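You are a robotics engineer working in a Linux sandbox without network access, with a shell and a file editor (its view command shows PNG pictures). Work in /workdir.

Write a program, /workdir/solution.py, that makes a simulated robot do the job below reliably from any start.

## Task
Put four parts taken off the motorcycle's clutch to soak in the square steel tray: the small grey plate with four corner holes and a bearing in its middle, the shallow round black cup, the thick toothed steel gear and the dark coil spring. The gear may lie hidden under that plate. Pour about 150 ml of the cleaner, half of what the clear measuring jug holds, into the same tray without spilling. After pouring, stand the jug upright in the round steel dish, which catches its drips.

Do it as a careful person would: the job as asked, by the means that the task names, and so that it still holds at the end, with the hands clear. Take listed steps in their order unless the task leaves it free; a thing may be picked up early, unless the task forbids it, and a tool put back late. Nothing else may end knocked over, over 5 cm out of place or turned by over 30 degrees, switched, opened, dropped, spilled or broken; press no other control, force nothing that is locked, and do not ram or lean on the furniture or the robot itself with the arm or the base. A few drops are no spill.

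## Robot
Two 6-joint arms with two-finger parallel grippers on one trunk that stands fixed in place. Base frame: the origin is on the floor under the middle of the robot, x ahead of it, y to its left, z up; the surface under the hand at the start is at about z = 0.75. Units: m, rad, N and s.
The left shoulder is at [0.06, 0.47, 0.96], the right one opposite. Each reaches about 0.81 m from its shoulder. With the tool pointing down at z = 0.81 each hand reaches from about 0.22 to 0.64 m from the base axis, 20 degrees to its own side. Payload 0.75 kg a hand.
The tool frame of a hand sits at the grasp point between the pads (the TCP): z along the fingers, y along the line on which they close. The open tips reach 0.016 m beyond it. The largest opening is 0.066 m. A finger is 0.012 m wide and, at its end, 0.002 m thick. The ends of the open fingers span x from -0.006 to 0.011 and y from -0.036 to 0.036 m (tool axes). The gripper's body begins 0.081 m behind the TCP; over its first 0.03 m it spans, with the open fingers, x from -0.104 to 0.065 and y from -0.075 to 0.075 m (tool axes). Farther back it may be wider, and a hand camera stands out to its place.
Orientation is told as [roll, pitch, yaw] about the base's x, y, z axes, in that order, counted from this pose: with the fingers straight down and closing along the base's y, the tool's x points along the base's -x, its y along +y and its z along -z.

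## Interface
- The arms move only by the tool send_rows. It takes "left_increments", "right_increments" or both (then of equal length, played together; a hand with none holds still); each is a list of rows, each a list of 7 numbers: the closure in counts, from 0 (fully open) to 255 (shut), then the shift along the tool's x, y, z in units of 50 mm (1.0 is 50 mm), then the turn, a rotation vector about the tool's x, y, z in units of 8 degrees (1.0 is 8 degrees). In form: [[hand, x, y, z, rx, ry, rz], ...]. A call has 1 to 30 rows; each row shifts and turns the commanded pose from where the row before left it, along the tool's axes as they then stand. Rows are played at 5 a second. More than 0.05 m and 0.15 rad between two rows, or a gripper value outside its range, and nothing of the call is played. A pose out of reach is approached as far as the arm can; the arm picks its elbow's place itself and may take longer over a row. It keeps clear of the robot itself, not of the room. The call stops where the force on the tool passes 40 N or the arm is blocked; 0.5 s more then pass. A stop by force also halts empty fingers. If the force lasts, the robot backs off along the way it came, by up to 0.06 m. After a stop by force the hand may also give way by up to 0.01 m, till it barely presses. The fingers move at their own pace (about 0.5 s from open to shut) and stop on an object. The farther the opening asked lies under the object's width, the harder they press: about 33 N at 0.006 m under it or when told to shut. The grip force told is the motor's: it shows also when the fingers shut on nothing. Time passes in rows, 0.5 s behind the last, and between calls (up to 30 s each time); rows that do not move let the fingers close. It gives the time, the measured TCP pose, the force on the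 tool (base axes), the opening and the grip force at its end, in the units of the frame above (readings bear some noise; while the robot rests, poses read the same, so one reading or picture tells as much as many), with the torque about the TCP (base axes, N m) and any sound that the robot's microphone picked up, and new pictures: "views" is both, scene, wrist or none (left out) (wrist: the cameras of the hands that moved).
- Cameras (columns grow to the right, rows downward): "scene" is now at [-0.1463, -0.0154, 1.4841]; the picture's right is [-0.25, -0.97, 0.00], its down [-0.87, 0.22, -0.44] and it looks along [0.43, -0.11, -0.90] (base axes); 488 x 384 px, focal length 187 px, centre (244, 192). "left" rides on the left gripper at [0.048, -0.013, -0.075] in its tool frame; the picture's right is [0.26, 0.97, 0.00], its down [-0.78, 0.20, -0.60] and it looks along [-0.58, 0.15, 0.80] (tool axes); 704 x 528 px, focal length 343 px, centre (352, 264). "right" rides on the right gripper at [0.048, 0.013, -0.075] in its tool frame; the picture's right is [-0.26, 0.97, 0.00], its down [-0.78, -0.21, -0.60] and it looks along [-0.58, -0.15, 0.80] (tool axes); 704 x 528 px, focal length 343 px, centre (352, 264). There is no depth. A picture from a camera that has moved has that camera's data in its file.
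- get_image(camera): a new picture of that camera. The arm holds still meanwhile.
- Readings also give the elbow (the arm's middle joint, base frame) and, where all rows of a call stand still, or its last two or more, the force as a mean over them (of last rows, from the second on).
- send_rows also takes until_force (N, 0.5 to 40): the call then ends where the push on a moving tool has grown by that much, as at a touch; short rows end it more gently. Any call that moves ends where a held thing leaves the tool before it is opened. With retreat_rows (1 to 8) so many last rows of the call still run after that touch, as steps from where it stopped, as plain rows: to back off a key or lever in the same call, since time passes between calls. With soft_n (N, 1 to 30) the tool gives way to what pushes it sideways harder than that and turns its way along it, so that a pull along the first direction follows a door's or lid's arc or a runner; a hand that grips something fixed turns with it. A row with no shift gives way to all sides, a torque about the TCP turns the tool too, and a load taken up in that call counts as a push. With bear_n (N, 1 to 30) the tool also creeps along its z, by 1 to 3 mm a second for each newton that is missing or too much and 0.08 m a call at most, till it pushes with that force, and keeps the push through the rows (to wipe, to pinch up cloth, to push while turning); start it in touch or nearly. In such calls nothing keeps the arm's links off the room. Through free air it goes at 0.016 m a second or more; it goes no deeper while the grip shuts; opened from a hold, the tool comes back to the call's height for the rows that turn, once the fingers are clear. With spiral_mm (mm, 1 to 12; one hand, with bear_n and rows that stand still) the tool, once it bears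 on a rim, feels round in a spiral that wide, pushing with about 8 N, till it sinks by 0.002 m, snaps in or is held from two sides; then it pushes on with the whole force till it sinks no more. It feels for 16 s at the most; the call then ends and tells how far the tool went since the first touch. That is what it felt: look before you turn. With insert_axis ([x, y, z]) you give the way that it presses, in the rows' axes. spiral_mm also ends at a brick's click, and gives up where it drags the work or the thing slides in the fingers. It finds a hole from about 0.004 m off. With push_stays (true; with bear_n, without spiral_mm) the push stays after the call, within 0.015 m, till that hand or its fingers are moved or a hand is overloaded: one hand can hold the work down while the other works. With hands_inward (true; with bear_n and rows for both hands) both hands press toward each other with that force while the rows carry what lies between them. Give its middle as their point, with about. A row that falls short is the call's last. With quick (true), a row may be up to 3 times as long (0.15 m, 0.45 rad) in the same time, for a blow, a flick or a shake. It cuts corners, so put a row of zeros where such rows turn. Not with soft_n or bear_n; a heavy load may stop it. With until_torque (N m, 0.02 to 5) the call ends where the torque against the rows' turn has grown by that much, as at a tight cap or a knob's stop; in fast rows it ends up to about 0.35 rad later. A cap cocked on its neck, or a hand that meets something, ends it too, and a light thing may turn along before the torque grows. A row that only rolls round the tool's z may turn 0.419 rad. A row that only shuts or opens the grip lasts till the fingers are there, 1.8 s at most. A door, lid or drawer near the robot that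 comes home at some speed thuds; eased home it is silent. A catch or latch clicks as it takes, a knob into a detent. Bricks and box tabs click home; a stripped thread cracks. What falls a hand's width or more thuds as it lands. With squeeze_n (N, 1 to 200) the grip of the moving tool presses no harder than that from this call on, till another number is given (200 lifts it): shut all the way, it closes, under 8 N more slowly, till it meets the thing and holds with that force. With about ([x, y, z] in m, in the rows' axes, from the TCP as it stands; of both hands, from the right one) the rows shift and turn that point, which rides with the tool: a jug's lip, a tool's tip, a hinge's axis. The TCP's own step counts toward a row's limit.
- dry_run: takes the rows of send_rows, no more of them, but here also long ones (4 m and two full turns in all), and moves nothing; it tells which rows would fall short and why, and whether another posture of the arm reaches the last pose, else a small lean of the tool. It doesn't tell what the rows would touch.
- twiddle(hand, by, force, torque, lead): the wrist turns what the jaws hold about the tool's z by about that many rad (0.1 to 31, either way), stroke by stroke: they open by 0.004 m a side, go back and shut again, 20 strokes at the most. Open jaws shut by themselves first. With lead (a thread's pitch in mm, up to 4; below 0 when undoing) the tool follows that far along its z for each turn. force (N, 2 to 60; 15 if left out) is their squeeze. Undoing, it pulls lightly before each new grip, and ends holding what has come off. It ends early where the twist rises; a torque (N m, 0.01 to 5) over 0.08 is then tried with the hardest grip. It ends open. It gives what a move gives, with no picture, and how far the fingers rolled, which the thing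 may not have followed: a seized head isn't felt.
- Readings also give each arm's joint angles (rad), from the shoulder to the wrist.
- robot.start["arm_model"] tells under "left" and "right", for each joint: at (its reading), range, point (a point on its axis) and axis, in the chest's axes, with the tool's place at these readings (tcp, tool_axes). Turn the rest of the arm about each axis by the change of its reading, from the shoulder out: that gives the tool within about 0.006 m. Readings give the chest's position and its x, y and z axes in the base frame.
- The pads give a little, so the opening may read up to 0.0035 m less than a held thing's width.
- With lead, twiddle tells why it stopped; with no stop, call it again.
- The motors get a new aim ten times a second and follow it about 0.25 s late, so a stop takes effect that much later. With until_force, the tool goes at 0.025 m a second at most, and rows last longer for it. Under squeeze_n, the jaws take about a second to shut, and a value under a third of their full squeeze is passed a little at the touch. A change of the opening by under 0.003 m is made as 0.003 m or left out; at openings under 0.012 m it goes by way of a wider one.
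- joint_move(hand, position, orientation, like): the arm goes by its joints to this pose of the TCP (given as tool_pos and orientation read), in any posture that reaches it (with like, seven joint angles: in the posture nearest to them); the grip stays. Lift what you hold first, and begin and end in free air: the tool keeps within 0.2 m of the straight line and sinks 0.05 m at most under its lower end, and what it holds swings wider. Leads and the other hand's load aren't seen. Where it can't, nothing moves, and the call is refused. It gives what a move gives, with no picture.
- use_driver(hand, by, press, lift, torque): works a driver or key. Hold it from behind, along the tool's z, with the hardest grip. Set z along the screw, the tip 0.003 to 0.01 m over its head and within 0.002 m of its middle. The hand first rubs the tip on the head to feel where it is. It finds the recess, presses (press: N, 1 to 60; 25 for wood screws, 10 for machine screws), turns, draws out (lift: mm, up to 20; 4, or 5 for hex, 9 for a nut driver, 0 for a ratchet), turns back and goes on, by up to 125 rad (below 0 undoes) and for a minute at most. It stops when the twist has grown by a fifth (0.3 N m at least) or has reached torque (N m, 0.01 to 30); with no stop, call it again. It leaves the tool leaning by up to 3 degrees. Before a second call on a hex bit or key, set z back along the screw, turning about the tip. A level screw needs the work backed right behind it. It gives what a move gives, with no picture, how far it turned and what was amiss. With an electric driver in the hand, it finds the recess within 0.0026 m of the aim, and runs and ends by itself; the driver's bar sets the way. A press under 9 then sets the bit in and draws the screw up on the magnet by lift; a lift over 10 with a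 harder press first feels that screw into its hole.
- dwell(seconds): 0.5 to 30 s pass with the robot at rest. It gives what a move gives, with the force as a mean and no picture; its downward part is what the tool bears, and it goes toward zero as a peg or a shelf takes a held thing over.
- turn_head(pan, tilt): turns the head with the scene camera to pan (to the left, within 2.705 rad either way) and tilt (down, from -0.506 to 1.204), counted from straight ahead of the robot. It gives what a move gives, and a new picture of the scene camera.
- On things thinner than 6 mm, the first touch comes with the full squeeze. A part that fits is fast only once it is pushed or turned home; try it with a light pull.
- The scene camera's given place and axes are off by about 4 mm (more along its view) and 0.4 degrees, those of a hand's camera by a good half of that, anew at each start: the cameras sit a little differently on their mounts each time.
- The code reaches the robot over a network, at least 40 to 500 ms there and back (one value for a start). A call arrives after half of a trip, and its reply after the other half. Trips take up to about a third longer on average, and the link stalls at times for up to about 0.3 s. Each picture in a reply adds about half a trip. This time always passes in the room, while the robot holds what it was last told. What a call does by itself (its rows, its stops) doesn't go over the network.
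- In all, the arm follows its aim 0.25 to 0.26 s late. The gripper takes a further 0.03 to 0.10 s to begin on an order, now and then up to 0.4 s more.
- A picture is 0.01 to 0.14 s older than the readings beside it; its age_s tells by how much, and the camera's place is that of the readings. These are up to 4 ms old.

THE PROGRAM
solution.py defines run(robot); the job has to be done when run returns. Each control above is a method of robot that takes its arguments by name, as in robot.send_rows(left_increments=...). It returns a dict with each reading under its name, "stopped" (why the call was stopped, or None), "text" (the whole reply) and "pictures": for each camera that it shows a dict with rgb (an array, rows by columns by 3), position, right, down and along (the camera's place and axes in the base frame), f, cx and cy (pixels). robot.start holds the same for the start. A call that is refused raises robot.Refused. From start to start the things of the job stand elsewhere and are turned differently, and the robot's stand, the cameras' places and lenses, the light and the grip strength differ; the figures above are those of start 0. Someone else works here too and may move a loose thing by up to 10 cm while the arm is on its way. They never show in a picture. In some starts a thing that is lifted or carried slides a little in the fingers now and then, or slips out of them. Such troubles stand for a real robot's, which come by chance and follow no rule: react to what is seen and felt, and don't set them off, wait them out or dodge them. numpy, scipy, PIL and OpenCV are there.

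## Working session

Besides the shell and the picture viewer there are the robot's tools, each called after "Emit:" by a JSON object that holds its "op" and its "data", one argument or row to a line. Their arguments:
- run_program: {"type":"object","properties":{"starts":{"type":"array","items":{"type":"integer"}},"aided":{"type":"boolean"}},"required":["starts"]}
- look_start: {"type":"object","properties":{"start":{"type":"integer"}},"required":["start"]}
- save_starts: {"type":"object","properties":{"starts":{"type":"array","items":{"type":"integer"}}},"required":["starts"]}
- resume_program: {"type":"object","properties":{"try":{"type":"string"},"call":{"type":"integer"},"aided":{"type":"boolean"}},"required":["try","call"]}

Start 0 reads:
time_s: 0.0
left_tool_pos: [0.3186, 0.1555, 1.0364]
left_orientation: [0.011, 0.007, 0.0]
left_wrist_force: [-0.2, 0.0, 0.3]
left_moment: [-0.03, 0.02, 0.03]
left_width: 0.066
left_grasp_force: 0.1
left_joint angles: [0.883, 0.171, 0.0, 1.431, 0.0, 1.553, 0.881]
left_elbow: [0.13, 0.385, 1.246]
right_tool_pos: [0.3365, -0.1092, 0.9953]
right_orientation: [-0.01, 0.007, 0.002]
right_wrist_force: [0.2, -0.6, 0.4]
right_moment: [0.03, -0.02, 0.02]
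right_width: 0.066
right_grasp_force: 0.1
right_joint angles: [0.916, 0.349, 0.0, 1.311, 0.0, 1.496, 0.915]
right_elbow: [0.1561, -0.3441, 1.2218]
chest position: [-0.0001, 0.0001, 0.9599]
chest axes: [[1.0, -0.0002, 0.0], [0.0002, 1.0, 0.0], [0.0, 0.0, 1.0]]
head pan, tilt: [-0.25, 1.114]
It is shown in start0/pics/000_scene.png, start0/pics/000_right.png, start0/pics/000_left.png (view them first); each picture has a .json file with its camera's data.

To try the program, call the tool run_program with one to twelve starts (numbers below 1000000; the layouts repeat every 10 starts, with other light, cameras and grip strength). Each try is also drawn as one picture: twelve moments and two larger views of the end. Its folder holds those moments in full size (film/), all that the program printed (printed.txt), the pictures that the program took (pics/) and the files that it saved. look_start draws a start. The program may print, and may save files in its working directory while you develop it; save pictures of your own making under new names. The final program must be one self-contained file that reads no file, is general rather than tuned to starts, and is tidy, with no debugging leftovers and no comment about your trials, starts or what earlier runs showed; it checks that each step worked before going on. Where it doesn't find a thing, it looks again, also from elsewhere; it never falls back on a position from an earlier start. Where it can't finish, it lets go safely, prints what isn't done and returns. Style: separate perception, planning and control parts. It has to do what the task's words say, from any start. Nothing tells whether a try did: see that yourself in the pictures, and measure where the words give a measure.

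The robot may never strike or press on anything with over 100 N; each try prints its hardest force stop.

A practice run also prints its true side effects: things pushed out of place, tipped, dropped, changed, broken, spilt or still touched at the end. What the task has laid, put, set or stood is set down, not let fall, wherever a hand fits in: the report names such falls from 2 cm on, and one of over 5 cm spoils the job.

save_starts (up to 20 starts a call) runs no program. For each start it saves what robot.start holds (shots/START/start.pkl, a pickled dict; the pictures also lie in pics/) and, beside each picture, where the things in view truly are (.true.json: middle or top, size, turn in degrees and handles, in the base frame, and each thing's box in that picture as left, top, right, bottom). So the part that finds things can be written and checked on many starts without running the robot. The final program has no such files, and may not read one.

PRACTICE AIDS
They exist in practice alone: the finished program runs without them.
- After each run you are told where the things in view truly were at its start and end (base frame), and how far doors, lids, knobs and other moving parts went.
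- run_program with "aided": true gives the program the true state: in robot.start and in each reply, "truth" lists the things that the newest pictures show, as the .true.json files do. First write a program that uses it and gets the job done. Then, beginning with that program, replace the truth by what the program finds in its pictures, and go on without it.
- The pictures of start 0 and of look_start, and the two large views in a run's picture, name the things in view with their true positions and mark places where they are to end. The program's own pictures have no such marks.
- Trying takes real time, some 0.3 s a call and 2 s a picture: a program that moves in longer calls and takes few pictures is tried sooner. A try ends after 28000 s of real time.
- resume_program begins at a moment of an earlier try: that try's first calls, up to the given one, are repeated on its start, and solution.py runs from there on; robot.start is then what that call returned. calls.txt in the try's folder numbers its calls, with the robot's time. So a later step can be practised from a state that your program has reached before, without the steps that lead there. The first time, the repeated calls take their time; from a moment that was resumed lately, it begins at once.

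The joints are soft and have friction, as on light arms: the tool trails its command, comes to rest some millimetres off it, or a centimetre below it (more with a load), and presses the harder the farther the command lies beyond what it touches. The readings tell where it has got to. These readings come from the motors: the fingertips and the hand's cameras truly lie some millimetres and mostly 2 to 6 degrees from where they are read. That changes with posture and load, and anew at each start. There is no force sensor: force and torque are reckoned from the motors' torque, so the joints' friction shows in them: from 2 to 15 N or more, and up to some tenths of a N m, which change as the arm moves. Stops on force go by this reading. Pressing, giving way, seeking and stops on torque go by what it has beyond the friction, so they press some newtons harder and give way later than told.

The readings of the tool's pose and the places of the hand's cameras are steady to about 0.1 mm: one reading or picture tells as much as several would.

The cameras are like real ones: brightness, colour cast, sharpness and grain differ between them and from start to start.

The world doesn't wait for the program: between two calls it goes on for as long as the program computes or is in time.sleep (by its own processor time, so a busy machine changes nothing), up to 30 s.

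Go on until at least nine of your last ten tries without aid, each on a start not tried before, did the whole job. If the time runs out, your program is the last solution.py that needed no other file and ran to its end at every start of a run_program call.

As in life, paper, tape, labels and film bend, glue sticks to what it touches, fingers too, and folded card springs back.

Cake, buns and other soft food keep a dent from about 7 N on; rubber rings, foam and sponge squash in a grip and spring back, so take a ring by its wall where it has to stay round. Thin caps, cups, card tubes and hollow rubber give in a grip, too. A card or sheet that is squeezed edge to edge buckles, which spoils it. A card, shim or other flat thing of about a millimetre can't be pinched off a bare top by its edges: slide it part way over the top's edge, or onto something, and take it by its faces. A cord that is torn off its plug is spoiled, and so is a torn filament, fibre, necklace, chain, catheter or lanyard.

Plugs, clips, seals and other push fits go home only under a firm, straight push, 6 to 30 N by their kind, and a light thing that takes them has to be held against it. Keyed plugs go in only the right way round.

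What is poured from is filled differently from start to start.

```bash
cd /workdir; ls -laR . | head -50; cat start0/pics/*.json; nproc; free -g; python3 -c "import cv2, scipy, numpy; print(cv2.__version__, scipy.__version__, numpy.__version__)"; pip list 2>/dev/null
```

```text
.:
total 16
drwxr-xr-x  4 agent agent 4096 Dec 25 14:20 .
drwxr-xr-x 22 root  root  4096 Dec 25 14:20 ..
drwxr-xr-x  2 agent agent 4096 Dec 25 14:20 pics
drwxr-xr-x  3 agent agent 4096 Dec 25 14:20 start0

./pics:
total 8
drwxr-xr-x 2 agent agent 4096 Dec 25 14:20 .
drwxr-xr-x 4 agent agent 4096 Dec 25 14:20 ..

./start0:
total 12
drwxr-xr-x 3 agent agent 4096 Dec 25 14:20 .
drwxr-xr-x 4 agent agent 4096 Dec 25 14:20 ..
drwxr-xr-x 2 agent agent 4096 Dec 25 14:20 pics

./start0/pics:
total 1376
drwxr-xr-x 2 agent agent   4096 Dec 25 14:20 .
drwxr-xr-x 3 agent agent   4096 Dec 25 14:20 ..
-rw-r--r-- 1 agent agent    196 Jan  1  1970 000_left.json
-rw-r--r-- 1 agent agent 532873 Jan  1  1970 000_left.png
-rw-r--r-- 1 agent agent    197 Jan  1  1970 000_right.json
-rw-r--r-- 1 agent agent 566967 Jan  1  1970 000_right.png
-rw-r--r-- 1 agent agent    200 Jan  1  1970 000_scene.json
-rw-r--r-- 1 agent agent 280750 Jan  1  1970 000_scene.png
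{"position": [0.2717, 0.142, 1.1124], "right": [-0.2547, 0.9669, 0.0106], "down": [0.7799, 0.199, 0.5935], "along": [0.5717, 0.1595, -0.8048], "f": 342.8, "cx": 352.0, "cy": 264.0, "age_s": 0.037}{"position": [0.29, -0.0945, 1.0707], "right": [0.2554, 0.9668, -0.0131], "down": [0.7802, -0.1982, 0.5933], "along": [0.571, -0.1618, -0.8048], "f": 342.8, "cx": 352.0, "cy": 264.0, "age_s": 0.05}{"position": [-0.1463, -0.0154, 1.4841], "right": [-0.2476, -0.9689, 0.0], "down": [-0.8697, 0.2223, -0.4408], "along": [0.427, -0.1091, -0.8976], "f": 186.9, "cx": 244.0, "cy": 192.0, "age_s": 0.015}2
               total        used        free      shared  buff/cache   available
Mem:               3           0           3           0           0           3
Swap:              0           0           0
4.12.0 1.16.1 2.3.5
```

View /workdir/start0/pics/000_scene.png

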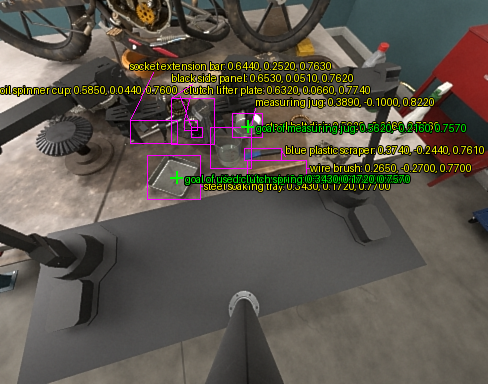

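View /workdir/start0/pics/000_left.png

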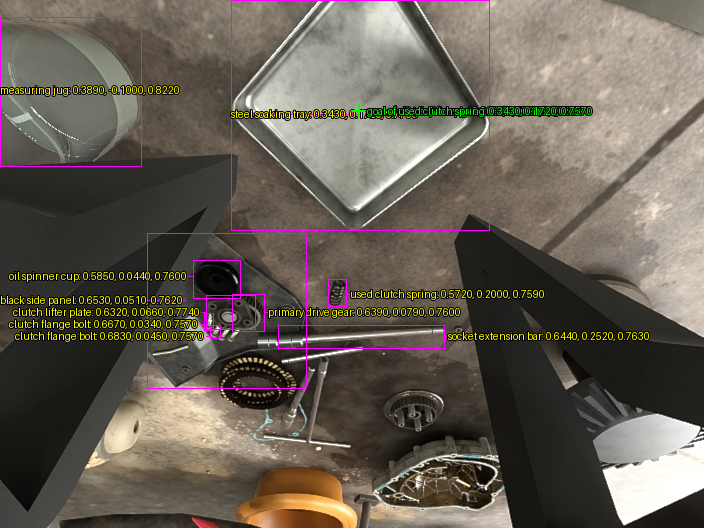

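View /workdir/start0/pics/000_right.png

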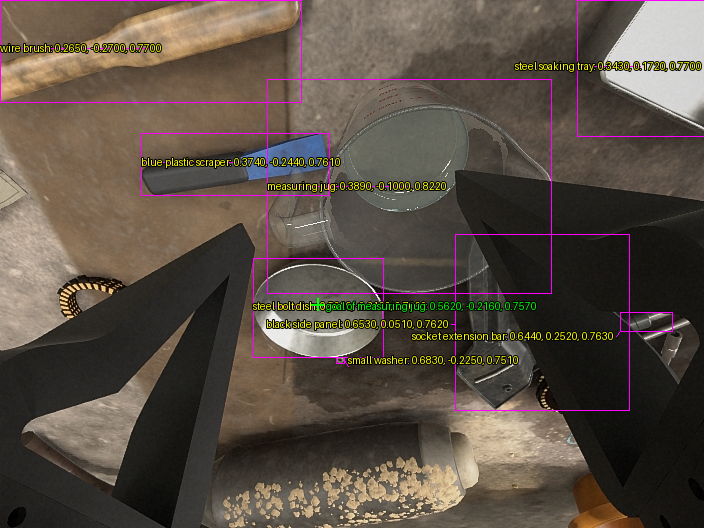

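Emit:
{"op": "save_starts", "data": {
  "starts": [0,1,2,3,4,5,6,7,8,9,10,11,12,13,14,15,16,17,18,19]
}}

```text
shots/0: start.pkl, pics/000_scene.true.json, pics/000_right.true.json, pics/000_left.true.json
shots/1: start.pkl, pics/000_scene.true.json, pics/000_right.true.json, pics/000_left.true.json
shots/2: start.pkl, pics/000_scene.true.json, pics/000_right.true.json, pics/000_left.true.json
shots/3: start.pkl, pics/000_scene.true.json, pics/000_right.true.json, pics/000_left.true.json
shots/4: start.pkl, pics/000_scene.true.json, pics/000_right.true.json, pics/000_left.true.json
shots/5: start.pkl, pics/000_scene.true.json, pics/000_right.true.json, pics/000_left.true.json
shots/6: start.pkl, pics/000_scene.true.json, pics/000_right.true.json, pics/000_left.true.json
shots/7: start.pkl, pics/000_scene.true.json, pics/000_right.true.json, pics/000_left.true.json
shots/8: start.pkl, pics/000_scene.true.json, pics/000_right.true.json, pics/000_left.true.json
shots/9: start.pkl, pics/000_scene.true.json, pics/000_right.true.json, pics/000_left.true.json
shots/10: start.pkl, pics/000_scene.true.json, pics/000_right.true.json, pics/000_left.true.json
shots/11: start.pkl, pics/000_scene.true.json, pics/000_right.true.json, pics/000_left.true.json
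shots/12: start.pkl, pics/000_scene.true.json, pics/000_right.true.json, pics/000_left.true.json
shots/13: start.pkl, pics/000_scene.true.json, pics/000_right.true.json, pics/000_left.true.json
shots/14: start.pkl, pics/000_scene.true.json, pics/000_right.true.json, pics/000_left.true.json
shots/15: start.pkl, pics/000_scene.true.json, pics/000_right.true.json, pics/000_left.true.json
shots/16: start.pkl, pics/000_scene.true.json, pics/000_right.true.json, pics/000_left.true.json
shots/17: start.pkl, pics/000_scene.true.json, pics/000_right.true.json, pics/000_left.true.json
shots/18: start.pkl, pics/000_scene.true.json, pics/000_right.true.json, pics/000_left.true.json
shots/19: start.pkl, pics/000_scene.true.json, pics/000_right.true.json, pics/000_left.true.json
```

```bash
cd /workdir; ls shots/0 shots/0/pics; for c in scene left right; do cat shots/0/pics/000_$c.true.json; echo; done; python3 -c "
import pickle
s=pickle.load(open('shots/0/start.pkl','rb'))
for k,v in s.items():
    if k=='pictures':
        for c,p in v.items(): print(c,{a:(b if a!='rgb' else b.shape) for a,b in p.items()})
    else: print(k,repr(v))
"
```

```text
shots/0:
pics
start.pkl

shots/0/pics:
000_left.json
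000_left.png
000_left.true.json
000_right.json
000_right.png
000_right.true.json
000_scene.json
000_scene.png
000_scene.true.json
{"time_s": 0.0, "things": [{"name": "clutch lifter plate", "centre": [0.632, 0.066, 0.774], "size": [0.068, 0.068, 0.012], "yaw": -112.0, "tilt": 0, "foot_top_z": [0.768, 0.78], "box": [184, 120, 197, 130]}, {"name": "steel soaking tray", "centre": [0.343, 0.172, 0.77], "size": [0.17, 0.17, 0.04], "yaw": -124.0, "tilt": 0, "foot_top_z": [0.75, 0.79], "box": [147, 155, 200, 199]}, {"name": "oil spinner cup", "centre": [0.585, 0.044, 0.76], "size": [0.056, 0.056, 0.015], "yaw": -90.0, "tilt": 0, "foot_top_z": [0.753, 0.768], "box": [191, 127, 202, 137]}, {"name": "primary drive gear", "centre": [0.639, 0.079, 0.76], "size": [0.058, 0.057, 0.015], "yaw": -90.0, "tilt": 0, "foot_top_z": [0.753, 0.768]}, {"name": "used clutch spring", "centre": [0.572, 0.2, 0.759], "size": [0.018, 0.018, 0.034], "yaw": -90.0, "tilt": 90, "foot_top_z": [0.748, 0.77]}, {"name": "measuring jug", "centre": [0.389, -0.1, 0.822], "size": [0.173, 0.12, 0.145], "yaw": -90.0, "tilt": 0, "foot_top_z": [0.75, 0.895], "handles": [[0.389, -0.18, 0.83]], "box": [210, 127, 251, 168]}, {"name": "steel bolt dish", "centre": [0.562, -0.216, 0.766], "size": [0.156, 0.152, 0.031], "yaw": -173.0, "tilt": 0, "foot_top_z": [0.75, 0.781], "box": [232, 113, 262, 137]}, {"name": "wire brush", "centre": [0.265, -0.27, 0.77], "size": [0.266, 0.03, 0.04], "yaw": 88.0, "tilt": 0, "foot_top_z": [0.75, 0.79], "handles": [[0.262, -0.346, 0.783]], "box": [247, 160, 306, 178]}, {"name": "blue plastic scraper", "centre": [0.374, -0.244, 0.761], "size": [0.178, 0.032, 0.022], "yaw": 85.0, "tilt": 0, "foot_top_z": [0.75, 0.772], "box": [244, 148, 281, 160]}, {"name": "black side panel", "centre": [0.653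, 0.051, 0.762], "size": [0.231, 0.329, 0.024], "yaw": -90.0, "tilt": 0, "foot_top_z": [0.75, 0.774], "box": [171, 98, 214, 144]}, {"name": "clutch flange bolt", "centre": [0.667, 0.034, 0.757], "size": [0.012, 0.01, 0.032], "yaw": 75.0, "tilt": 85, "foot_top_z": [0.748, 0.767]}, {"name": "socket extension bar", "centre": [0.644, 0.252, 0.763], "size": [0.236, 0.087, 0.027], "yaw": -90.0, "tilt": 1, "foot_top_z": [0.748, 0.779], "box": [130, 120, 177, 143]}, {"name": "small washer", "centre": [0.683, -0.225, 0.751], "size": [0.012, 0.012, 0.002], "yaw": -90.0, "tilt": 0, "foot_top_z": [0.75, 0.752]}, {"name": "clutch flange bolt", "centre": [0.683, 0.045, 0.757], "size": [0.012, 0.01, 0.032], "yaw": 64.0, "tilt": 85, "foot_top_z": [0.748, 0.767]}]}
{"time_s": 0.0, "things": [{"name": "clutch lifter plate", "centre": [0.632, 0.066, 0.774], "size": [0.068, 0.068, 0.012], "yaw": -112.0, "tilt": 0, "foot_top_z": [0.768, 0.78], "box": [206, 295, 255, 329]}, {"name": "steel soaking tray", "centre": [0.343, 0.172, 0.77], "size": [0.17, 0.17, 0.04], "yaw": -124.0, "tilt": 0, "foot_top_z": [0.75, 0.79], "box": [231, 0, 489, 230]}, {"name": "oil spinner cup", "centre": [0.585, 0.044, 0.76], "size": [0.056, 0.056, 0.015], "yaw": -90.0, "tilt": 0, "foot_top_z": [0.753, 0.768], "box": [193, 260, 240, 298]}, {"name": "primary drive gear", "centre": [0.639, 0.079, 0.76], "size": [0.058, 0.057, 0.015], "yaw": -90.0, "tilt": 0, "foot_top_z": [0.753, 0.768], "box": [232, 294, 264, 331]}, {"name": "used clutch spring", "centre": [0.572, 0.2, 0.759], "size": [0.018, 0.018, 0.034], "yaw": -90.0, "tilt": 90, "foot_top_z": [0.748, 0.77], "box": [328, 279, 346, 306]}, {"name": "measuring jug", "centre": [0.389, -0.1, 0.822], "size": [0.173, 0.12, 0.145], "yaw": -90.0, "tilt": 0, "foot_top_z": [0.75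, 0.895], "handles": [[0.389, -0.18, 0.83]], "box": [0, 17, 141, 166]}, {"name": "steel bolt dish", "centre": [0.562, -0.216, 0.766], "size": [0.156, 0.152, 0.031], "yaw": -173.0, "tilt": 0, "foot_top_z": [0.75, 0.781]}, {"name": "wire brush", "centre": [0.265, -0.27, 0.77], "size": [0.266, 0.03, 0.04], "yaw": 88.0, "tilt": 0, "foot_top_z": [0.75, 0.79], "handles": [[0.262, -0.346, 0.783]]}, {"name": "blue plastic scraper", "centre": [0.374, -0.244, 0.761], "size": [0.178, 0.032, 0.022], "yaw": 85.0, "tilt": 0, "foot_top_z": [0.75, 0.772]}, {"name": "black side panel", "centre": [0.653, 0.051, 0.762], "size": [0.231, 0.329, 0.024], "yaw": -90.0, "tilt": 0, "foot_top_z": [0.75, 0.774], "box": [147, 233, 306, 388]}, {"name": "clutch flange bolt", "centre": [0.667, 0.034, 0.757], "size": [0.012, 0.01, 0.032], "yaw": 75.0, "tilt": 85, "foot_top_z": [0.748, 0.767], "box": [204, 313, 213, 330]}, {"name": "socket extension bar", "centre": [0.644, 0.252, 0.763], "size": [0.236, 0.087, 0.027], "yaw": -90.0, "tilt": 1, "foot_top_z": [0.748, 0.779], "box": [278, 325, 444, 348]}, {"name": "small washer", "centre": [0.683, -0.225, 0.751], "size": [0.012, 0.012, 0.002], "yaw": -90.0, "tilt": 0, "foot_top_z": [0.75, 0.752]}, {"name": "clutch flange bolt", "centre": [0.683, 0.045, 0.757], "size": [0.012, 0.01, 0.032], "yaw": 64.0, "tilt": 85, "foot_top_z": [0.748, 0.767], "box": [210, 325, 220, 338]}]}
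{"time_s": 0.0, "things": [{"name": "clutch lifter plate", "centre": [0.632, 0.066, 0.774], "size": [0.068, 0.068, 0.012], "yaw": -112.0, "tilt": 0, "foot_top_z": [0.768, 0.78]}, {"name": "steel soaking tray", "centre": [0.343, 0.172, 0.77], "size": [0.17, 0.17, 0.04], "yaw": -124.0, "tilt": 0, "foot_top_z": [0.75, 0.79], "box": [577, 0, 704, 136]}, {"name": "oil spinner cup", "centre": [0.585, 0.044, 0.76], "size": [0.056, 0.056, 0.015], "yaw": -90.0, "tilt": 0, "foot_top_z": [0.753, 0.768]}, {"name": "primary drive gear", "centre": [0.639, 0.079, 0.76], "size": [0.058, 0.057, 0.015], "yaw": -90.0, "tilt": 0, "foot_top_z": [0.753, 0.768]}, {"name": "used clutch spring", "centre": [0.572, 0.2, 0.759], "size": [0.018, 0.018, 0.034], "yaw": -90.0, "tilt": 90, "foot_top_z": [0.748, 0.77]}, {"name": "measuring jug", "centre": [0.389, -0.1, 0.822], "size": [0.173, 0.12, 0.145], "yaw": -90.0, "tilt": 0, "foot_top_z": [0.75, 0.895], "handles": [[0.389, -0.18, 0.83]], "box": [267, 79, 551, 293]}, {"name": "steel bolt dish", "centre": [0.562, -0.216, 0.766], "size": [0.156, 0.152, 0.031], "yaw": -173.0, "tilt": 0, "foot_top_z": [0.75, 0.781], "box": [253, 258, 383, 357]}, {"name": "wire brush", "centre": [0.265, -0.27, 0.77], "size": [0.266, 0.03, 0.04], "yaw": 88.0, "tilt": 0, "foot_top_z": [0.75, 0.79], "handles": [[0.262, -0.346, 0.783]], "box": [0, 0, 301, 102]}, {"name": "blue plastic scraper", "centre": [0.374, -0.244, 0.761], "size": [0.178, 0.032, 0.022], "yaw": 85.0, "tilt": 0, "foot_top_z": [0.75, 0.772], "box": [141, 133, 329, 195]}, {"name": "black side panel", "centre": [0.653, 0.051, 0.762], "size": [0.231, 0.329, 0.024], "yaw": -90.0, "tilt": 0, "foot_top_z": [0.75, 0.774], "box": [455, 234, 629, 410]}, {"name": "clutch flange bolt", "centre": [0.667, 0.034, 0.757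], "size": [0.012, 0.01, 0.032], "yaw": 75.0, "tilt": 85, "foot_top_z": [0.748, 0.767]}, {"name": "socket extension bar", "centre": [0.644, 0.252, 0.763], "size": [0.236, 0.087, 0.027], "yaw": -90.0, "tilt": 1, "foot_top_z": [0.748, 0.779], "box": [620, 312, 672, 331]}, {"name": "small washer", "centre": [0.683, -0.225, 0.751], "size": [0.012, 0.012, 0.002], "yaw": -90.0, "tilt": 0, "foot_top_z": [0.75, 0.752], "box": [336, 357, 344, 363]}, {"name": "clutch flange bolt", "centre": [0.683, 0.045, 0.757], "size": [0.012, 0.01, 0.032], "yaw": 64.0, "tilt": 85, "foot_top_z": [0.748, 0.767]}]}
stopped None
text 'time_s: 0.0\nleft_tool_pos: [0.3186, 0.1555, 1.0364]\nleft_orientation: [0.011, 0.007, 0.0]\nleft_wrist_force: [-0.2, 0.0, 0.3]\nleft_moment: [-0.03, 0.02, 0.03]\nleft_width: 0.066\nleft_grasp_force: 0.1\nleft_joint angles: [0.883, 0.171, 0.0, 1.431, 0.0, 1.553, 0.881]\nleft_elbow: [0.13, 0.385, 1.246]\nright_tool_pos: [0.3365, -0.1092, 0.9953]\nright_orientation: [-0.01, 0.007, 0.002]\nright_wrist_force: [0.2, -0.6, 0.4]\nright_moment: [0.03, -0.02, 0.02]\nright_width: 0.066\nright_grasp_force: 0.1\nright_joint angles: [0.916, 0.349, 0.0, 1.311, 0.0, 1.496, 0.915]\nright_elbow: [0.1561, -0.3441, 1.2218]\nchest position: [-0.0001, 0.0001, 0.9599]\nchest axes: [[1.0, -0.0002, 0.0], [0.0002, 1.0, 0.0], [0.0, 0.0, 1.0]]\nhead pan, tilt: [-0.25, 1.114]'
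time_s 0.0
left_tool_pos [0.3186, 0.1555, 1.0364]
left_orientation [0.011, 0.007, 0.0]
left_wrist_force [-0.2, 0.0, 0.3]
left_moment [-0.03, 0.02, 0.03]
left_width 0.066
left_grasp_force 0.1
left_joint angles [0.883, 0.171, 0.0, 1.431, 0.0, 1.553, 0.881]
left_elbow [0.13, 0.385, 1.246]
right_tool_pos [0.3365, -0.1092, 0.9953]
right_orientation [-0.01, 0.007, 0.002]
right_wrist_force [0.2, -0.6, 0.4]
right_moment [0.03, -0.02, 0.02]
right_width 0.066
right_grasp_force 0.1
right_joint angles [0.916, 0.349, 0.0, 1.311, 0.0, 1.496, 0.915]
right_elbow [0.1561, -0.3441, 1.2218]
chest position [-0.0001, 0.0001, 0.9599]
chest axes [[1.0, -0.0002, 0.0], [0.0002, 1.0, 0.0], [0.0, 0.0, 1.0]]
head pan, tilt [-0.25, 1.114]
scene {'position': array([-0.1463, -0.0154,  1.4841]), 'right': array([-0.2476, -0.9689,  0.    ]), 'down': array([-0.8697,  0.2223, -0.4408]), 'along': array([ 0.427 , -0.1091, -0.8976]), 'f': 186.9, 'cx': 244.0, 'cy': 192.0, 'age_s': 0.015, 'rgb': (384, 488, 3)}
right {'position': array([ 0.29  , -0.0945,  1.0707]), 'right': array([ 0.2554,  0.9668, -0.0131]), 'down': array([ 0.7802, -0.1982,  0.5933]), 'along': array([ 0.571 , -0.1618, -0.8048]), 'f': 342.8, 'cx': 352.0, 'cy': 264.0, 'age_s': 0.05, 'rgb': (528, 704, 3)}
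left {'position': array([0.2717, 0.142 , 1.1124]), 'right': array([-0.2547,  0.9669,  0.0106]), 'down': array([0.7799, 0.199 , 0.5935]), 'along': array([ 0.5717,  0.1595, -0.8048]), 'f': 342.8, 'cx': 352.0, 'cy': 264.0, 'age_s': 0.037, 'rgb': (528, 704, 3)}
arm_model {'left': {'at': [0.88349, 0.17052, 0.0, 1.43134, -0.00087, 1.55264, 0.88209], 'range': [[-3.05433, 3.05433], [-1.81514, 1.22173], [0.0, 0.0], [0.03491, 3.10669], [-3.05433, 3.05433], [-1.8326, 2.19911], [-3.05433, 3.05433]], 'point': [[0.06, 0.47, -0.0481], [0.06, 0.47, 0.0], [0.06, 0.47, 0.0], [0.1295, 0.3853, 0.2855], [0.2564, 0.2308, 0.2793], [0.3198, 0.1535, 0.2762], [0.319, 0.1546, 0.1715]], 'axis': [[0.0, 0.0, -1.0], [0.7729, 0.6345, 0.0], [0.0, 0.0, 0.0], [0.7729, 0.6345, 0.0], [-0.6342, 0.7726, 0.031], [0.773, 0.6345, 0.0008], [0.0075, -0.0104, 0.9999]], 'slides': [False, False, False, False, False, False, False], 'tcp': [0.3184, 0.1556, 0.0765], 'tool_axes': [[-1.0, 0.0005, 0.0067], [0.0006, 0.9999, 0.0104], [-0.0067, 0.0104, -0.9999]]}, 'right': {'at': [0.917, 0.34837, 0.0, 1.31092, 0.0, 1.49557, 0.91508], 'range': [[-3.05433, 3.05433], [-1.81514, 1.22173], [0.0, 0.0], [0.03491, 3.10669], [-3.05433, 3.05433], [-1.8326, 2.19911], [-3.05433, 3.05433]], 'point': [[0.06, -0.47, -0.048], [0.06, -0.47, 0.0], [0.06, -0.47, 0.0], [0.1563, -0.3443, 0.2616], [0.2775, -0.1861, 0.244], [0.3381, -0.1071, 0.2351], [0.3372, -0.1082, 0.1304]], 'axis': [[0.0, 0.0, 1.0], [-0.7938, 0.6082, 0.0], [0.0, 0.0, 0.0], [-0.7938, 0.6082, 0.0], [0.6058, 0.7907, -0.0884], [-0.7938, 0.6082, 0.0], [-0.0081, -0.0105, -0.9999]], 'slides': [False, False, False, False, False, False, False], 'tcp': [0.3365, -0.1092, 0.0354], 'tool_axes': [[-1.0, -0.0011, 0.0073], [-0.0012, 0.9999, -0.0105], [-0.0073, -0.0105, -0.9999]]}}
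```

```bash
cd /workdir; mkdir -p dev out; cat > dev/truths.py <<'E'
import json,sys,pickle
for s in range(20):
    T={}
    for c in ['scene','left','right']:
        for t in json.load(open(f'shots/{s}/pics/000_{c}.true.json'))['things']:
            T[(t['name'],tuple(t['centre']))]=t
    st=pickle.load(open(f'shots/{s}/start.pkl','rb'))
    print('--',s,st['left_tool_pos'],st['right_tool_pos'],st['head pan, tilt'],st['pictures']['scene']['position'],st['pictures']['scene']['f'],st['pictures']['left']['f'],st['pictures']['right']['f'],st['chest position'])
    if s<int(sys.argv[1]):
      for k,t in sorted(T.items()):
        print('  ',t['name'],t['centre'],t['size'],t['yaw'],t['tilt'],t['foot_top_z'],t.get('handles',''))
E
python3 dev/truths.py 11
```

```text
-- 0 [0.3186, 0.1555, 1.0364] [0.3365, -0.1092, 0.9953] [-0.25, 1.114] [-0.1463 -0.0154  1.4841] 186.9 342.8 342.8 [-0.0001, 0.0001, 0.9599]
   black side panel [0.653, 0.051, 0.762] [0.231, 0.329, 0.024] -90.0 0 [0.75, 0.774] 
   blue plastic scraper [0.374, -0.244, 0.761] [0.178, 0.032, 0.022] 85.0 0 [0.75, 0.772] 
   clutch flange bolt [0.667, 0.034, 0.757] [0.012, 0.01, 0.032] 75.0 85 [0.748, 0.767] 
   clutch flange bolt [0.683, 0.045, 0.757] [0.012, 0.01, 0.032] 64.0 85 [0.748, 0.767] 
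   clutch lifter plate [0.632, 0.066, 0.774] [0.068, 0.068, 0.012] -112.0 0 [0.768, 0.78] 
   measuring jug [0.389, -0.1, 0.822] [0.173, 0.12, 0.145] -90.0 0 [0.75, 0.895] [[0.389, -0.18, 0.83]]
   oil spinner cup [0.585, 0.044, 0.76] [0.056, 0.056, 0.015] -90.0 0 [0.753, 0.768] 
   primary drive gear [0.639, 0.079, 0.76] [0.058, 0.057, 0.015] -90.0 0 [0.753, 0.768] 
   small washer [0.683, -0.225, 0.751] [0.012, 0.012, 0.002] -90.0 0 [0.75, 0.752] 
   socket extension bar [0.644, 0.252, 0.763] [0.236, 0.087, 0.027] -90.0 1 [0.748, 0.779] 
   steel bolt dish [0.562, -0.216, 0.766] [0.156, 0.152, 0.031] -173.0 0 [0.75, 0.781] 
   steel soaking tray [0.343, 0.172, 0.77] [0.17, 0.17, 0.04] -124.0 0 [0.75, 0.79] 
   used clutch spring [0.572, 0.2, 0.759] [0.018, 0.018, 0.034] -90.0 90 [0.748, 0.77] 
   wire brush [0.265, -0.27, 0.77] [0.266, 0.03, 0.04] 88.0 0 [0.75, 0.79] [[0.262, -0.346, 0.783]]
-- 1 [0.2899, 0.2041, 1.1262] [0.3362, -0.1096, 0.9956] [-0.08, 1.044] [-0.1398 -0.0054  1.4886] 235.7 342.8 342.8 [0.0002, -0.0001, 0.9599]
   black side panel [0.653, 0.101, 0.762] [0.231, 0.329, 0.024] -90.0 0 [0.75, 0.774] 
   blue plastic scraper [0.374, -0.194, 0.761] [0.178, 0.032, 0.022] 85.0 0 [0.75, 0.772] 
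   clutch lifter plate [0.632, 0.116, 0.774] [0.068, 0.068, 0.012] -112.0 0 [0.768, 0.78] 
   measuring jug [0.389, -0.05, 0.822] [0.173, 0.12, 0.145] -90.0 0 [0.75, 0.895] [[0.389, -0.13, 0.83]]
   oil spinner cup [0.585, 0.094, 0.76] [0.056, 0.056, 0.015] -90.0 0 [0.753, 0.768] 
   primary drive gear [0.639, 0.129, 0.76] [0.058, 0.057, 0.015] -90.0 0 [0.753, 0.768] 
   small washer [0.683, -0.175, 0.751] [0.012, 0.012, 0.002] -90.0 0 [0.75, 0.752] 
   steel bolt dish [0.548, -0.2, 0.766] [0.156, 0.152, 0.031] -83.0 0 [0.75, 0.781] 
   steel soaking tray [0.365, 0.188, 0.77] [0.17, 0.17, 0.04] 167.0 0 [0.75, 0.79] 
   used clutch spring [0.572, 0.25, 0.759] [0.018, 0.018, 0.034] -90.0 90 [0.748, 0.77] 
   wire brush [0.265, -0.22, 0.77] [0.266, 0.03, 0.04] 88.0 0 [0.75, 0.79] [[0.262, -0.296, 0.783]]
-- 2 [0.4012, 0.2625, 1.0529] [0.2797, -0.0754, 1.0539] [0.073, 1.025] [-0.1383  0.005   1.4901] 234.9 342.8 342.8 [-0.0, 0.0, 0.96]
   black side panel [0.603, 0.051, 0.762] [0.231, 0.329, 0.024] -90.0 0 [0.75, 0.774] 
   blue plastic scraper [0.324, -0.244, 0.761] [0.178, 0.032, 0.022] 85.0 0 [0.75, 0.772] 
   clutch flange bolt [0.636, 0.071, 0.758] [0.012, 0.01, 0.032] 56.0 85 [0.748, 0.767] 
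   clutch lifter plate [0.582, 0.066, 0.774] [0.068, 0.068, 0.012] -112.0 0 [0.768, 0.78] 
   low round stool [0.516, 0.553, 0.833] [0.214, 0.214, 0.167] -90.0 0 [0.75, 0.917] 
   measuring jug [0.288, -0.021, 0.822] [0.173, 0.12, 0.145] 101.0 0 [0.75, 0.895] [[0.273, 0.058, 0.83]]
   oil spinner cup [0.535, 0.044, 0.76] [0.056, 0.056, 0.015] -90.0 0 [0.753, 0.768] 
   primary drive gear [0.589, 0.079, 0.76] [0.058, 0.057, 0.015] -90.0 0 [0.753, 0.768] 
   short steel bar [0.656, 0.206, 0.755] [0.122, 0.071, 0.01] -90.0 7 [0.743, 0.767] 
   small nut [0.554, 0.393, 0.752] [0.012, 0.01, 0.005] -80.0 0 [0.75, 0.755] 
   socket extension bar [0.594, 0.252, 0.763] [0.236, 0.087, 0.027] -90.0 1 [0.748, 0.779] 
   steel bolt dish [0.513, -0.224, 0.766] [0.156, 0.152, 0.031] 91.0 0 [0.75, 0.781] 
   steel soaking tray [0.312, 0.25, 0.77] [0.17, 0.17, 0.04] -4.0 0 [0.75, 0.79] 
   steel socket [0.631, 0.122, 0.764] [0.023, 0.023, 0.028] -163.0 90 [0.75, 0.778] 
   used clutch spring [0.522, 0.2, 0.759] [0.018, 0.018, 0.034] -90.0 90 [0.748, 0.77] 
   wire brush [0.215, -0.27, 0.77] [0.266, 0.03, 0.04] 88.0 0 [0.75, 0.79] [[0.212, -0.346, 0.783]]
-- 3 [0.303, 0.1846, 1.0854] [0.2785, -0.0818, 1.0698] [0.023, 0.895] [-0.1305  0.0018  1.4994] 213.4 342.8 342.8 [-0.0002, 0.0001, 0.9599]
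   blue plastic scraper [0.374, -0.244, 0.761] [0.178, 0.032, 0.022] 85.0 0 [0.75, 0.772] 
   clutch lifter plate [0.632, 0.066, 0.774] [0.068, 0.068, 0.012] -112.0 0 [0.768, 0.78] 
   measuring jug [0.389, -0.1, 0.822] [0.173, 0.12, 0.145] -90.0 0 [0.75, 0.895] [[0.389, -0.18, 0.83]]
   oil spinner cup [0.585, 0.044, 0.76] [0.056, 0.056, 0.015] -90.0 0 [0.753, 0.768] 
   primary drive gear [0.639, 0.079, 0.76] [0.058, 0.057, 0.015] -90.0 0 [0.753, 0.768] 
   steel bolt dish [0.54, -0.17, 0.766] [0.156, 0.152, 0.031] -90.0 0 [0.75, 0.781] 
   steel soaking tray [0.34, 0.181, 0.77] [0.17, 0.17, 0.04] -103.0 0 [0.75, 0.79] 
   used clutch spring [0.572, 0.2, 0.759] [0.018, 0.018, 0.034] -90.0 90 [0.748, 0.77] 
   wire brush [0.265, -0.27, 0.77] [0.266, 0.03, 0.04] 88.0 0 [0.75, 0.79] [[0.262, -0.346, 0.783]]
-- 4 [0.3365, 0.1109, 0.9946] [0.3153, -0.1614, 1.0549] [-0.122, 0.946] [-0.1339 -0.009   1.4956] 237.5 342.8 342.8 [-0.0, -0.0001, 0.96]
   black side panel [0.603, 0.001, 0.762] [0.231, 0.329, 0.024] -90.0 0 [0.75, 0.774] 
   blue plastic scraper [0.324, -0.294, 0.761] [0.178, 0.032, 0.022] 85.0 0 [0.75, 0.772] 
   clutch flange bolt [0.617, -0.016, 0.757] [0.012, 0.01, 0.032] 75.0 85 [0.748, 0.767] 
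   clutch flange bolt [0.633, -0.005, 0.757] [0.012, 0.01, 0.032] 64.0 85 [0.748, 0.767] 
   clutch flange bolt [0.636, 0.007, 0.757] [0.012, 0.01, 0.032] 61.0 85 [0.748, 0.767] 
   clutch flange bolt [0.636, 0.021, 0.758] [0.012, 0.01, 0.032] 56.0 85 [0.748, 0.767] 
   clutch lifter plate [0.582, 0.016, 0.774] [0.068, 0.068, 0.012] -112.0 0 [0.768, 0.78] 
   measuring jug [0.339, -0.15, 0.822] [0.173, 0.12, 0.145] -90.0 0 [0.75, 0.895] [[0.339, -0.23, 0.83]]
   oil spinner cup [0.535, -0.006, 0.76] [0.056, 0.056, 0.015] -90.0 0 [0.753, 0.768] 
   primary drive gear [0.589, 0.029, 0.76] [0.058, 0.057, 0.015] -90.0 0 [0.753, 0.768] 
   socket extension bar [0.594, 0.202, 0.763] [0.236, 0.087, 0.027] -90.0 1 [0.748, 0.779] 
   steel bolt dish [0.49, -0.22, 0.766] [0.156, 0.152, 0.031] -90.0 0 [0.75, 0.781] 
   steel soaking tray [0.305, 0.057, 0.77] [0.17, 0.17, 0.04] -170.0 0 [0.75, 0.79] 
   steel socket [0.631, 0.072, 0.764] [0.023, 0.023, 0.028] -163.0 90 [0.75, 0.778] 
   used clutch spring [0.522, 0.15, 0.759] [0.018, 0.018, 0.034] -90.0 90 [0.748, 0.77] 
   wire brush [0.215, -0.32, 0.77] [0.266, 0.03, 0.04] 88.0 0 [0.75, 0.79] [[0.212, -0.396, 0.783]]
-- 5 [0.3364, 0.2491, 1.1121] [0.2749, -0.0916, 1.0712] [-0.07, 0.923] [-0.1322 -0.0052  1.4973] 198.4 342.8 342.8 [0.0, -0.0, 0.96]
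   blue plastic scraper [0.324, -0.244, 0.761] [0.178, 0.032, 0.022] 85.0 0 [0.75, 0.772] 
   clutch lifter plate [0.582, 0.066, 0.774] [0.068, 0.068, 0.012] -112.0 0 [0.768, 0.78] 
   low round stool [0.516, 0.553, 0.833] [0.214, 0.214, 0.167] -90.0 0 [0.75, 0.917] 
   measuring jug [0.281, 0.028, 0.822] [0.173, 0.12, 0.145] 144.0 0 [0.75, 0.895] [[0.216, 0.076, 0.83]]
   oil spinner cup [0.535, 0.044, 0.76] [0.056, 0.056, 0.015] -90.0 0 [0.753, 0.768] 
   primary drive gear [0.589, 0.079, 0.76] [0.058, 0.057, 0.015] -90.0 0 [0.753, 0.768] 
   small nut [0.554, 0.393, 0.752] [0.012, 0.01, 0.005] -80.0 0 [0.75, 0.755] 
   socket extension bar [0.594, 0.252, 0.763] [0.236, 0.087, 0.027] -90.0 1 [0.748, 0.779] 
   steel bolt dish [0.486, -0.257, 0.766] [0.156, 0.152, 0.031] 138.0 0 [0.75, 0.781] 
   steel soaking tray [0.321, 0.247, 0.77] [0.17, 0.17, 0.04] 104.0 0 [0.75, 0.79] 
   used clutch spring [0.522, 0.2, 0.759] [0.018, 0.018, 0.034] -90.0 90 [0.748, 0.77] 
   wire brush [0.215, -0.27, 0.77] [0.266, 0.03, 0.04] 88.0 0 [0.75, 0.79] [[0.212, -0.346, 0.783]]
-- 6 [0.3083, 0.1757, 1.108] [0.2845, -0.0573, 1.0639] [0.033, 0.812] [-0.1261  0.0026  1.506 ] 240.4 342.8 342.8 [-0.0002, 0.0001, 0.9599]
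   blue plastic scraper [0.374, -0.244, 0.761] [0.178, 0.032, 0.022] 85.0 0 [0.75, 0.772] 
   clutch lifter plate [0.632, 0.066, 0.774] [0.068, 0.068, 0.012] -112.0 0 [0.768, 0.78] 
   measuring jug [0.389, -0.1, 0.822] [0.173, 0.12, 0.145] -90.0 0 [0.75, 0.895] [[0.389, -0.18, 0.83]]
   oil spinner cup [0.585, 0.044, 0.76] [0.056, 0.056, 0.015] -90.0 0 [0.753, 0.768] 
   primary drive gear [0.639, 0.079, 0.76] [0.058, 0.057, 0.015] -90.0 0 [0.753, 0.768] 
   steel bolt dish [0.524, -0.3, 0.766] [0.156, 0.152, 0.031] 16.0 0 [0.75, 0.781] 
   steel soaking tray [0.328, 0.212, 0.77] [0.17, 0.17, 0.04] 63.0 0 [0.75, 0.79] 
   used clutch spring [0.572, 0.2, 0.759] [0.018, 0.018, 0.034] -90.0 90 [0.748, 0.77] 
   wire brush [0.265, -0.27, 0.77] [0.266, 0.03, 0.04] 88.0 0 [0.75, 0.79] [[0.262, -0.346, 0.783]]
-- 7 [0.3178, 0.1576, 1.0555] [0.3393, -0.0996, 0.9956] [-0.131, 1.038] [-0.1398 -0.0088  1.489 ] 181.9 342.8 342.8 [-0.0001, 0.0002, 0.9602]
   black side panel [0.653, 0.051, 0.762] [0.231, 0.329, 0.024] -90.0 0 [0.75, 0.774] 
   blue plastic scraper [0.374, -0.244, 0.761] [0.178, 0.032, 0.022] 85.0 0 [0.75, 0.772] 
   clutch flange bolt [0.667, 0.034, 0.757] [0.012, 0.01, 0.032] 75.0 85 [0.748, 0.767] 
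   clutch flange bolt [0.683, 0.045, 0.757] [0.012, 0.01, 0.032] 64.0 85 [0.748, 0.767] 
   clutch flange bolt [0.686, 0.057, 0.757] [0.012, 0.01, 0.032] 61.0 85 [0.748, 0.767] 
   clutch lifter plate [0.632, 0.066, 0.774] [0.068, 0.068, 0.012] -112.0 0 [0.768, 0.78] 
   measuring jug [0.389, -0.1, 0.822] [0.173, 0.12, 0.145] -90.0 0 [0.75, 0.895] [[0.389, -0.18, 0.83]]
   oil spinner cup [0.585, 0.044, 0.76] [0.056, 0.056, 0.015] -90.0 0 [0.753, 0.768] 
   primary drive gear [0.639, 0.079, 0.76] [0.058, 0.057, 0.015] -90.0 0 [0.753, 0.768] 
   small washer [0.683, -0.225, 0.751] [0.012, 0.012, 0.002] -90.0 0 [0.75, 0.752] 
   socket extension bar [0.644, 0.253, 0.763] [0.236, 0.087, 0.027] -90.0 1 [0.748, 0.779] 
   steel bolt dish [0.564, -0.308, 0.766] [0.156, 0.152, 0.031] -176.0 0 [0.75, 0.781] 
   steel soaking tray [0.381, 0.102, 0.77] [0.17, 0.17, 0.04] 5.0 0 [0.75, 0.79] 
   used clutch spring [0.572, 0.2, 0.759] [0.018, 0.018, 0.034] -90.0 90 [0.748, 0.77] 
   wire brush [0.265, -0.27, 0.77] [0.266, 0.03, 0.04] 88.0 0 [0.75, 0.79] [[0.262, -0.346, 0.783]]
-- 8 [0.3035, 0.1827, 1.1108] [0.3311, -0.1265, 1.0322] [0.089, 0.909] [-0.1316  0.0068  1.4984] 211.8 342.8 342.8 [0.0001, 0.0, 0.96]
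   black side panel [0.603, 0.051, 0.762] [0.231, 0.329, 0.024] -90.0 0 [0.75, 0.774] 
   blue plastic scraper [0.324, -0.244, 0.761] [0.178, 0.032, 0.022] 85.0 0 [0.75, 0.772] 
   clutch flange bolt [0.617, 0.034, 0.757] [0.012, 0.01, 0.032] 75.0 85 [0.748, 0.767] 
   clutch flange bolt [0.633, 0.045, 0.757] [0.012, 0.01, 0.032] 64.0 85 [0.748, 0.767] 
   clutch lifter plate [0.582, 0.066, 0.774] [0.068, 0.068, 0.012] -112.0 0 [0.768, 0.78] 
   measuring jug [0.339, -0.1, 0.822] [0.173, 0.12, 0.145] -90.0 0 [0.75, 0.895] [[0.339, -0.18, 0.83]]
   oil spinner cup [0.535, 0.044, 0.76] [0.056, 0.056, 0.015] -90.0 0 [0.753, 0.768] 
   primary drive gear [0.589, 0.079, 0.76] [0.058, 0.057, 0.015] -90.0 0 [0.753, 0.768] 
   small washer [0.633, -0.225, 0.751] [0.012, 0.012, 0.002] -90.0 0 [0.75, 0.752] 
   steel bolt dish [0.521, -0.173, 0.766] [0.156, 0.152, 0.031] 180.0 0 [0.75, 0.781] 
   steel soaking tray [0.324, 0.11, 0.77] [0.17, 0.17, 0.04] -84.0 0 [0.75, 0.79] 
   used clutch spring [0.522, 0.2, 0.759] [0.018, 0.018, 0.034] -90.0 90 [0.748, 0.77] 
   wire brush [0.215, -0.27, 0.77] [0.266, 0.03, 0.04] 88.0 0 [0.75, 0.79] [[0.212, -0.346, 0.783]]
-- 9 [0.319, 0.1538, 1.0496] [0.2817, -0.0687, 1.0633] [-0.016, 1.058] [-1.4040e-01 -1.0000e-03  1.4878e+00] 211.2 342.8 342.8 [-0.0001, -0.0001, 0.9599]
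   black side panel [0.603, 0.051, 0.762] [0.231, 0.329, 0.024] -90.0 0 [0.75, 0.774] 
   blue plastic scraper [0.324, -0.244, 0.761] [0.178, 0.032, 0.022] 85.0 0 [0.75, 0.772] 
   clutch flange bolt [0.617, 0.034, 0.757] [0.012, 0.01, 0.032] 75.0 85 [0.748, 0.767] 
   clutch flange bolt [0.636, 0.071, 0.758] [0.012, 0.01, 0.032] 56.0 85 [0.748, 0.767] 
   clutch lifter plate [0.582, 0.066, 0.774] [0.068, 0.068, 0.012] -112.0 0 [0.768, 0.78] 
   measuring jug [0.339, -0.1, 0.822] [0.173, 0.12, 0.145] -90.0 0 [0.75, 0.895] [[0.339, -0.18, 0.83]]
   oil spinner cup [0.535, 0.044, 0.76] [0.056, 0.056, 0.015] -90.0 0 [0.753, 0.768] 
   primary drive gear [0.589, 0.079, 0.76] [0.058, 0.057, 0.015] -90.0 0 [0.753, 0.768] 
   socket extension bar [0.594, 0.252, 0.763] [0.236, 0.087, 0.027] -90.0 1 [0.748, 0.779] 
   steel bolt dish [0.518, -0.242, 0.766] [0.156, 0.152, 0.031] 85.0 0 [0.75, 0.781] 
   steel soaking tray [0.29, 0.216, 0.77] [0.17, 0.17, 0.04] -169.0 0 [0.75, 0.79] 
   steel socket [0.631, 0.122, 0.764] [0.023, 0.023, 0.028] -163.0 90 [0.75, 0.778] 
   used clutch spring [0.522, 0.2, 0.759] [0.018, 0.018, 0.034] -90.0 90 [0.748, 0.77] 
   wire brush [0.215, -0.27, 0.77] [0.266, 0.03, 0.04] 88.0 0 [0.75, 0.79] [[0.212, -0.346, 0.783]]
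-- 10 [0.3042, 0.1817, 1.0796] [0.3312, -0.1255, 1.0414] [-0.098, 0.942] [-0.1335 -0.0072  1.4959] 253.1 342.8 342.8 [0.0002, -0.0, 0.96]
   blue plastic scraper [0.374, -0.244, 0.761] [0.178, 0.032, 0.022] 85.0 0 [0.75, 0.772] 
   clutch lifter plate [0.632, 0.066, 0.774] [0.068, 0.068, 0.012] -112.0 0 [0.768, 0.78] 
   measuring jug [0.389, -0.1, 0.822] [0.173, 0.12, 0.145] -90.0 0 [0.75, 0.895] [[0.389, -0.18, 0.83]]
   oil spinner cup [0.585, 0.044, 0.76] [0.056, 0.056, 0.015] -90.0 0 [0.753, 0.768] 
   primary drive gear [0.639, 0.079, 0.76] [0.058, 0.057, 0.015] -90.0 0 [0.753, 0.768] 
   steel bolt dish [0.562, -0.216, 0.766] [0.156, 0.152, 0.031] -173.0 0 [0.75, 0.781] 
   steel soaking tray [0.343, 0.172, 0.77] [0.17, 0.17, 0.04] -124.0 0 [0.75, 0.79] 
   used clutch spring [0.572, 0.2, 0.759] [0.018, 0.018, 0.034] -90.0 90 [0.748, 0.77] 
   wire brush [0.265, -0.27, 0.77] [0.266, 0.03, 0.04] 88.0 0 [0.75, 0.79] [[0.262, -0.346, 0.783]]
-- 11 [0.3079, 0.1759, 1.0715] [0.3367, -0.1098, 1.0473] [-0.157, 0.988] [-0.1367 -0.0111  1.4926] 206.6 342.8 342.8 [-0.0001, -0.0002, 0.9601]
-- 12 [0.4214, 0.3151, 1.03] [0.3492, -0.0585, 1.0354] [0.195, 0.988] [-0.1373  0.0137  1.4925] 246.3 342.8 342.8 [-0.0001, -0.0001, 0.9599]
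-- 13 [0.3197, 0.1536, 1.0535] [0.3339, -0.1177, 1.0493] [0.016, 1.023] [-1.3820e-01  1.0000e-03  1.4901e+00] 247.0 342.8 342.8 [-0.0, -0.0002, 0.96]
-- 14 [0.3807, 0.1737, 0.9953] [0.3332, -0.1197, 1.0457] [-0.105, 0.829] [-0.1274 -0.0083  1.5045] 229.9 342.8 342.8 [-0.0001, 0.0, 0.9601]
-- 15 [0.3044, 0.1813, 1.0962] [0.3484, -0.0614, 0.9937] [0.01, 1.082] [-1.4200e-01  7.0000e-04  1.4862e+00] 248.0 342.8 342.8 [-0.0001, 0.0, 0.9599]
-- 16 [0.3125, 0.1679, 1.1035] [0.2841, -0.059, 1.0566] [-0.065, 0.904] [-0.131  -0.0049  1.4988] 236.3 342.8 342.8 [0.0001, -0.0001, 0.9601]
-- 17 [0.3153, 0.7296, 1.0565] [0.3348, -0.1144, 0.996] [-0.195, 0.768] [-0.1256 -0.0161  1.5096] 205.5 342.8 342.8 [0.0002, 0.0001, 0.9599]
-- 18 [0.3186, 0.1552, 1.0504] [0.2668, -0.1137, 1.0802] [0.127, 1.072] [-0.1419  0.0085  1.4868] 207.6 342.8 342.8 [-0.0001, -0.0, 0.96]
-- 19 [0.3096, 0.1732, 1.1175] [0.3449, -0.079, 0.9943] [0.134, 0.93] [-0.1332  0.01    1.4967] 183.7 342.8 342.8 [0.0, -0.0001, 0.9601]
```

```bash
cd /workdir; cat > dev/mont.py <<'E'
import sys,cv2,numpy as np
def mont(files,cols,w=None,labels=None):
    ims=[cv2.imread(f) if isinstance(f,str) else f for f in files]
    if w is None: w=max(i.shape[1] for i in ims)
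    ims=[cv2.resize(i,(w,int(i.shape[0]*w/i.shape[1])),interpolation=cv2.INTER_AREA if w<i.shape[1] else cv2.INTER_CUBIC) for i in ims]
    h=max(i.shape[0] for i in ims)
    rows=(len(ims)+cols-1)//cols
    M=np.zeros((rows*h,cols*w,3),np.uint8)
    for k,i in enumerate(ims):
        r,c=divmod(k,cols); M[r*h:r*h+i.shape[0],c*w:c*w+w]=i
        l=labels[k] if labels else (files[k][-24:] if isinstance(files[k],str) else str(k))
        cv2.putText(M,l,(c*w+3,r*h+12),0,0.4,(0,255,255),1)
    return M
if __name__=='__main__':
    cv2.imwrite(sys.argv[1],mont(sys.argv[4:],int(sys.argv[2]),int(sys.argv[3])))
E
python3 dev/mont.py out/m.png 3 488 shots/{1,2,3,4,5,6,7,8,9}/pics/000_scene.png
python3 dev/mont.py out/m2.png 3 600 shots/{1,2,4,5,7,9}/pics/000_left.png
python3 dev/mont.py out/m3.png 3 600 shots/{1,2,4,5,7,9}/pics/000_right.png
```

```text
(no output)
```

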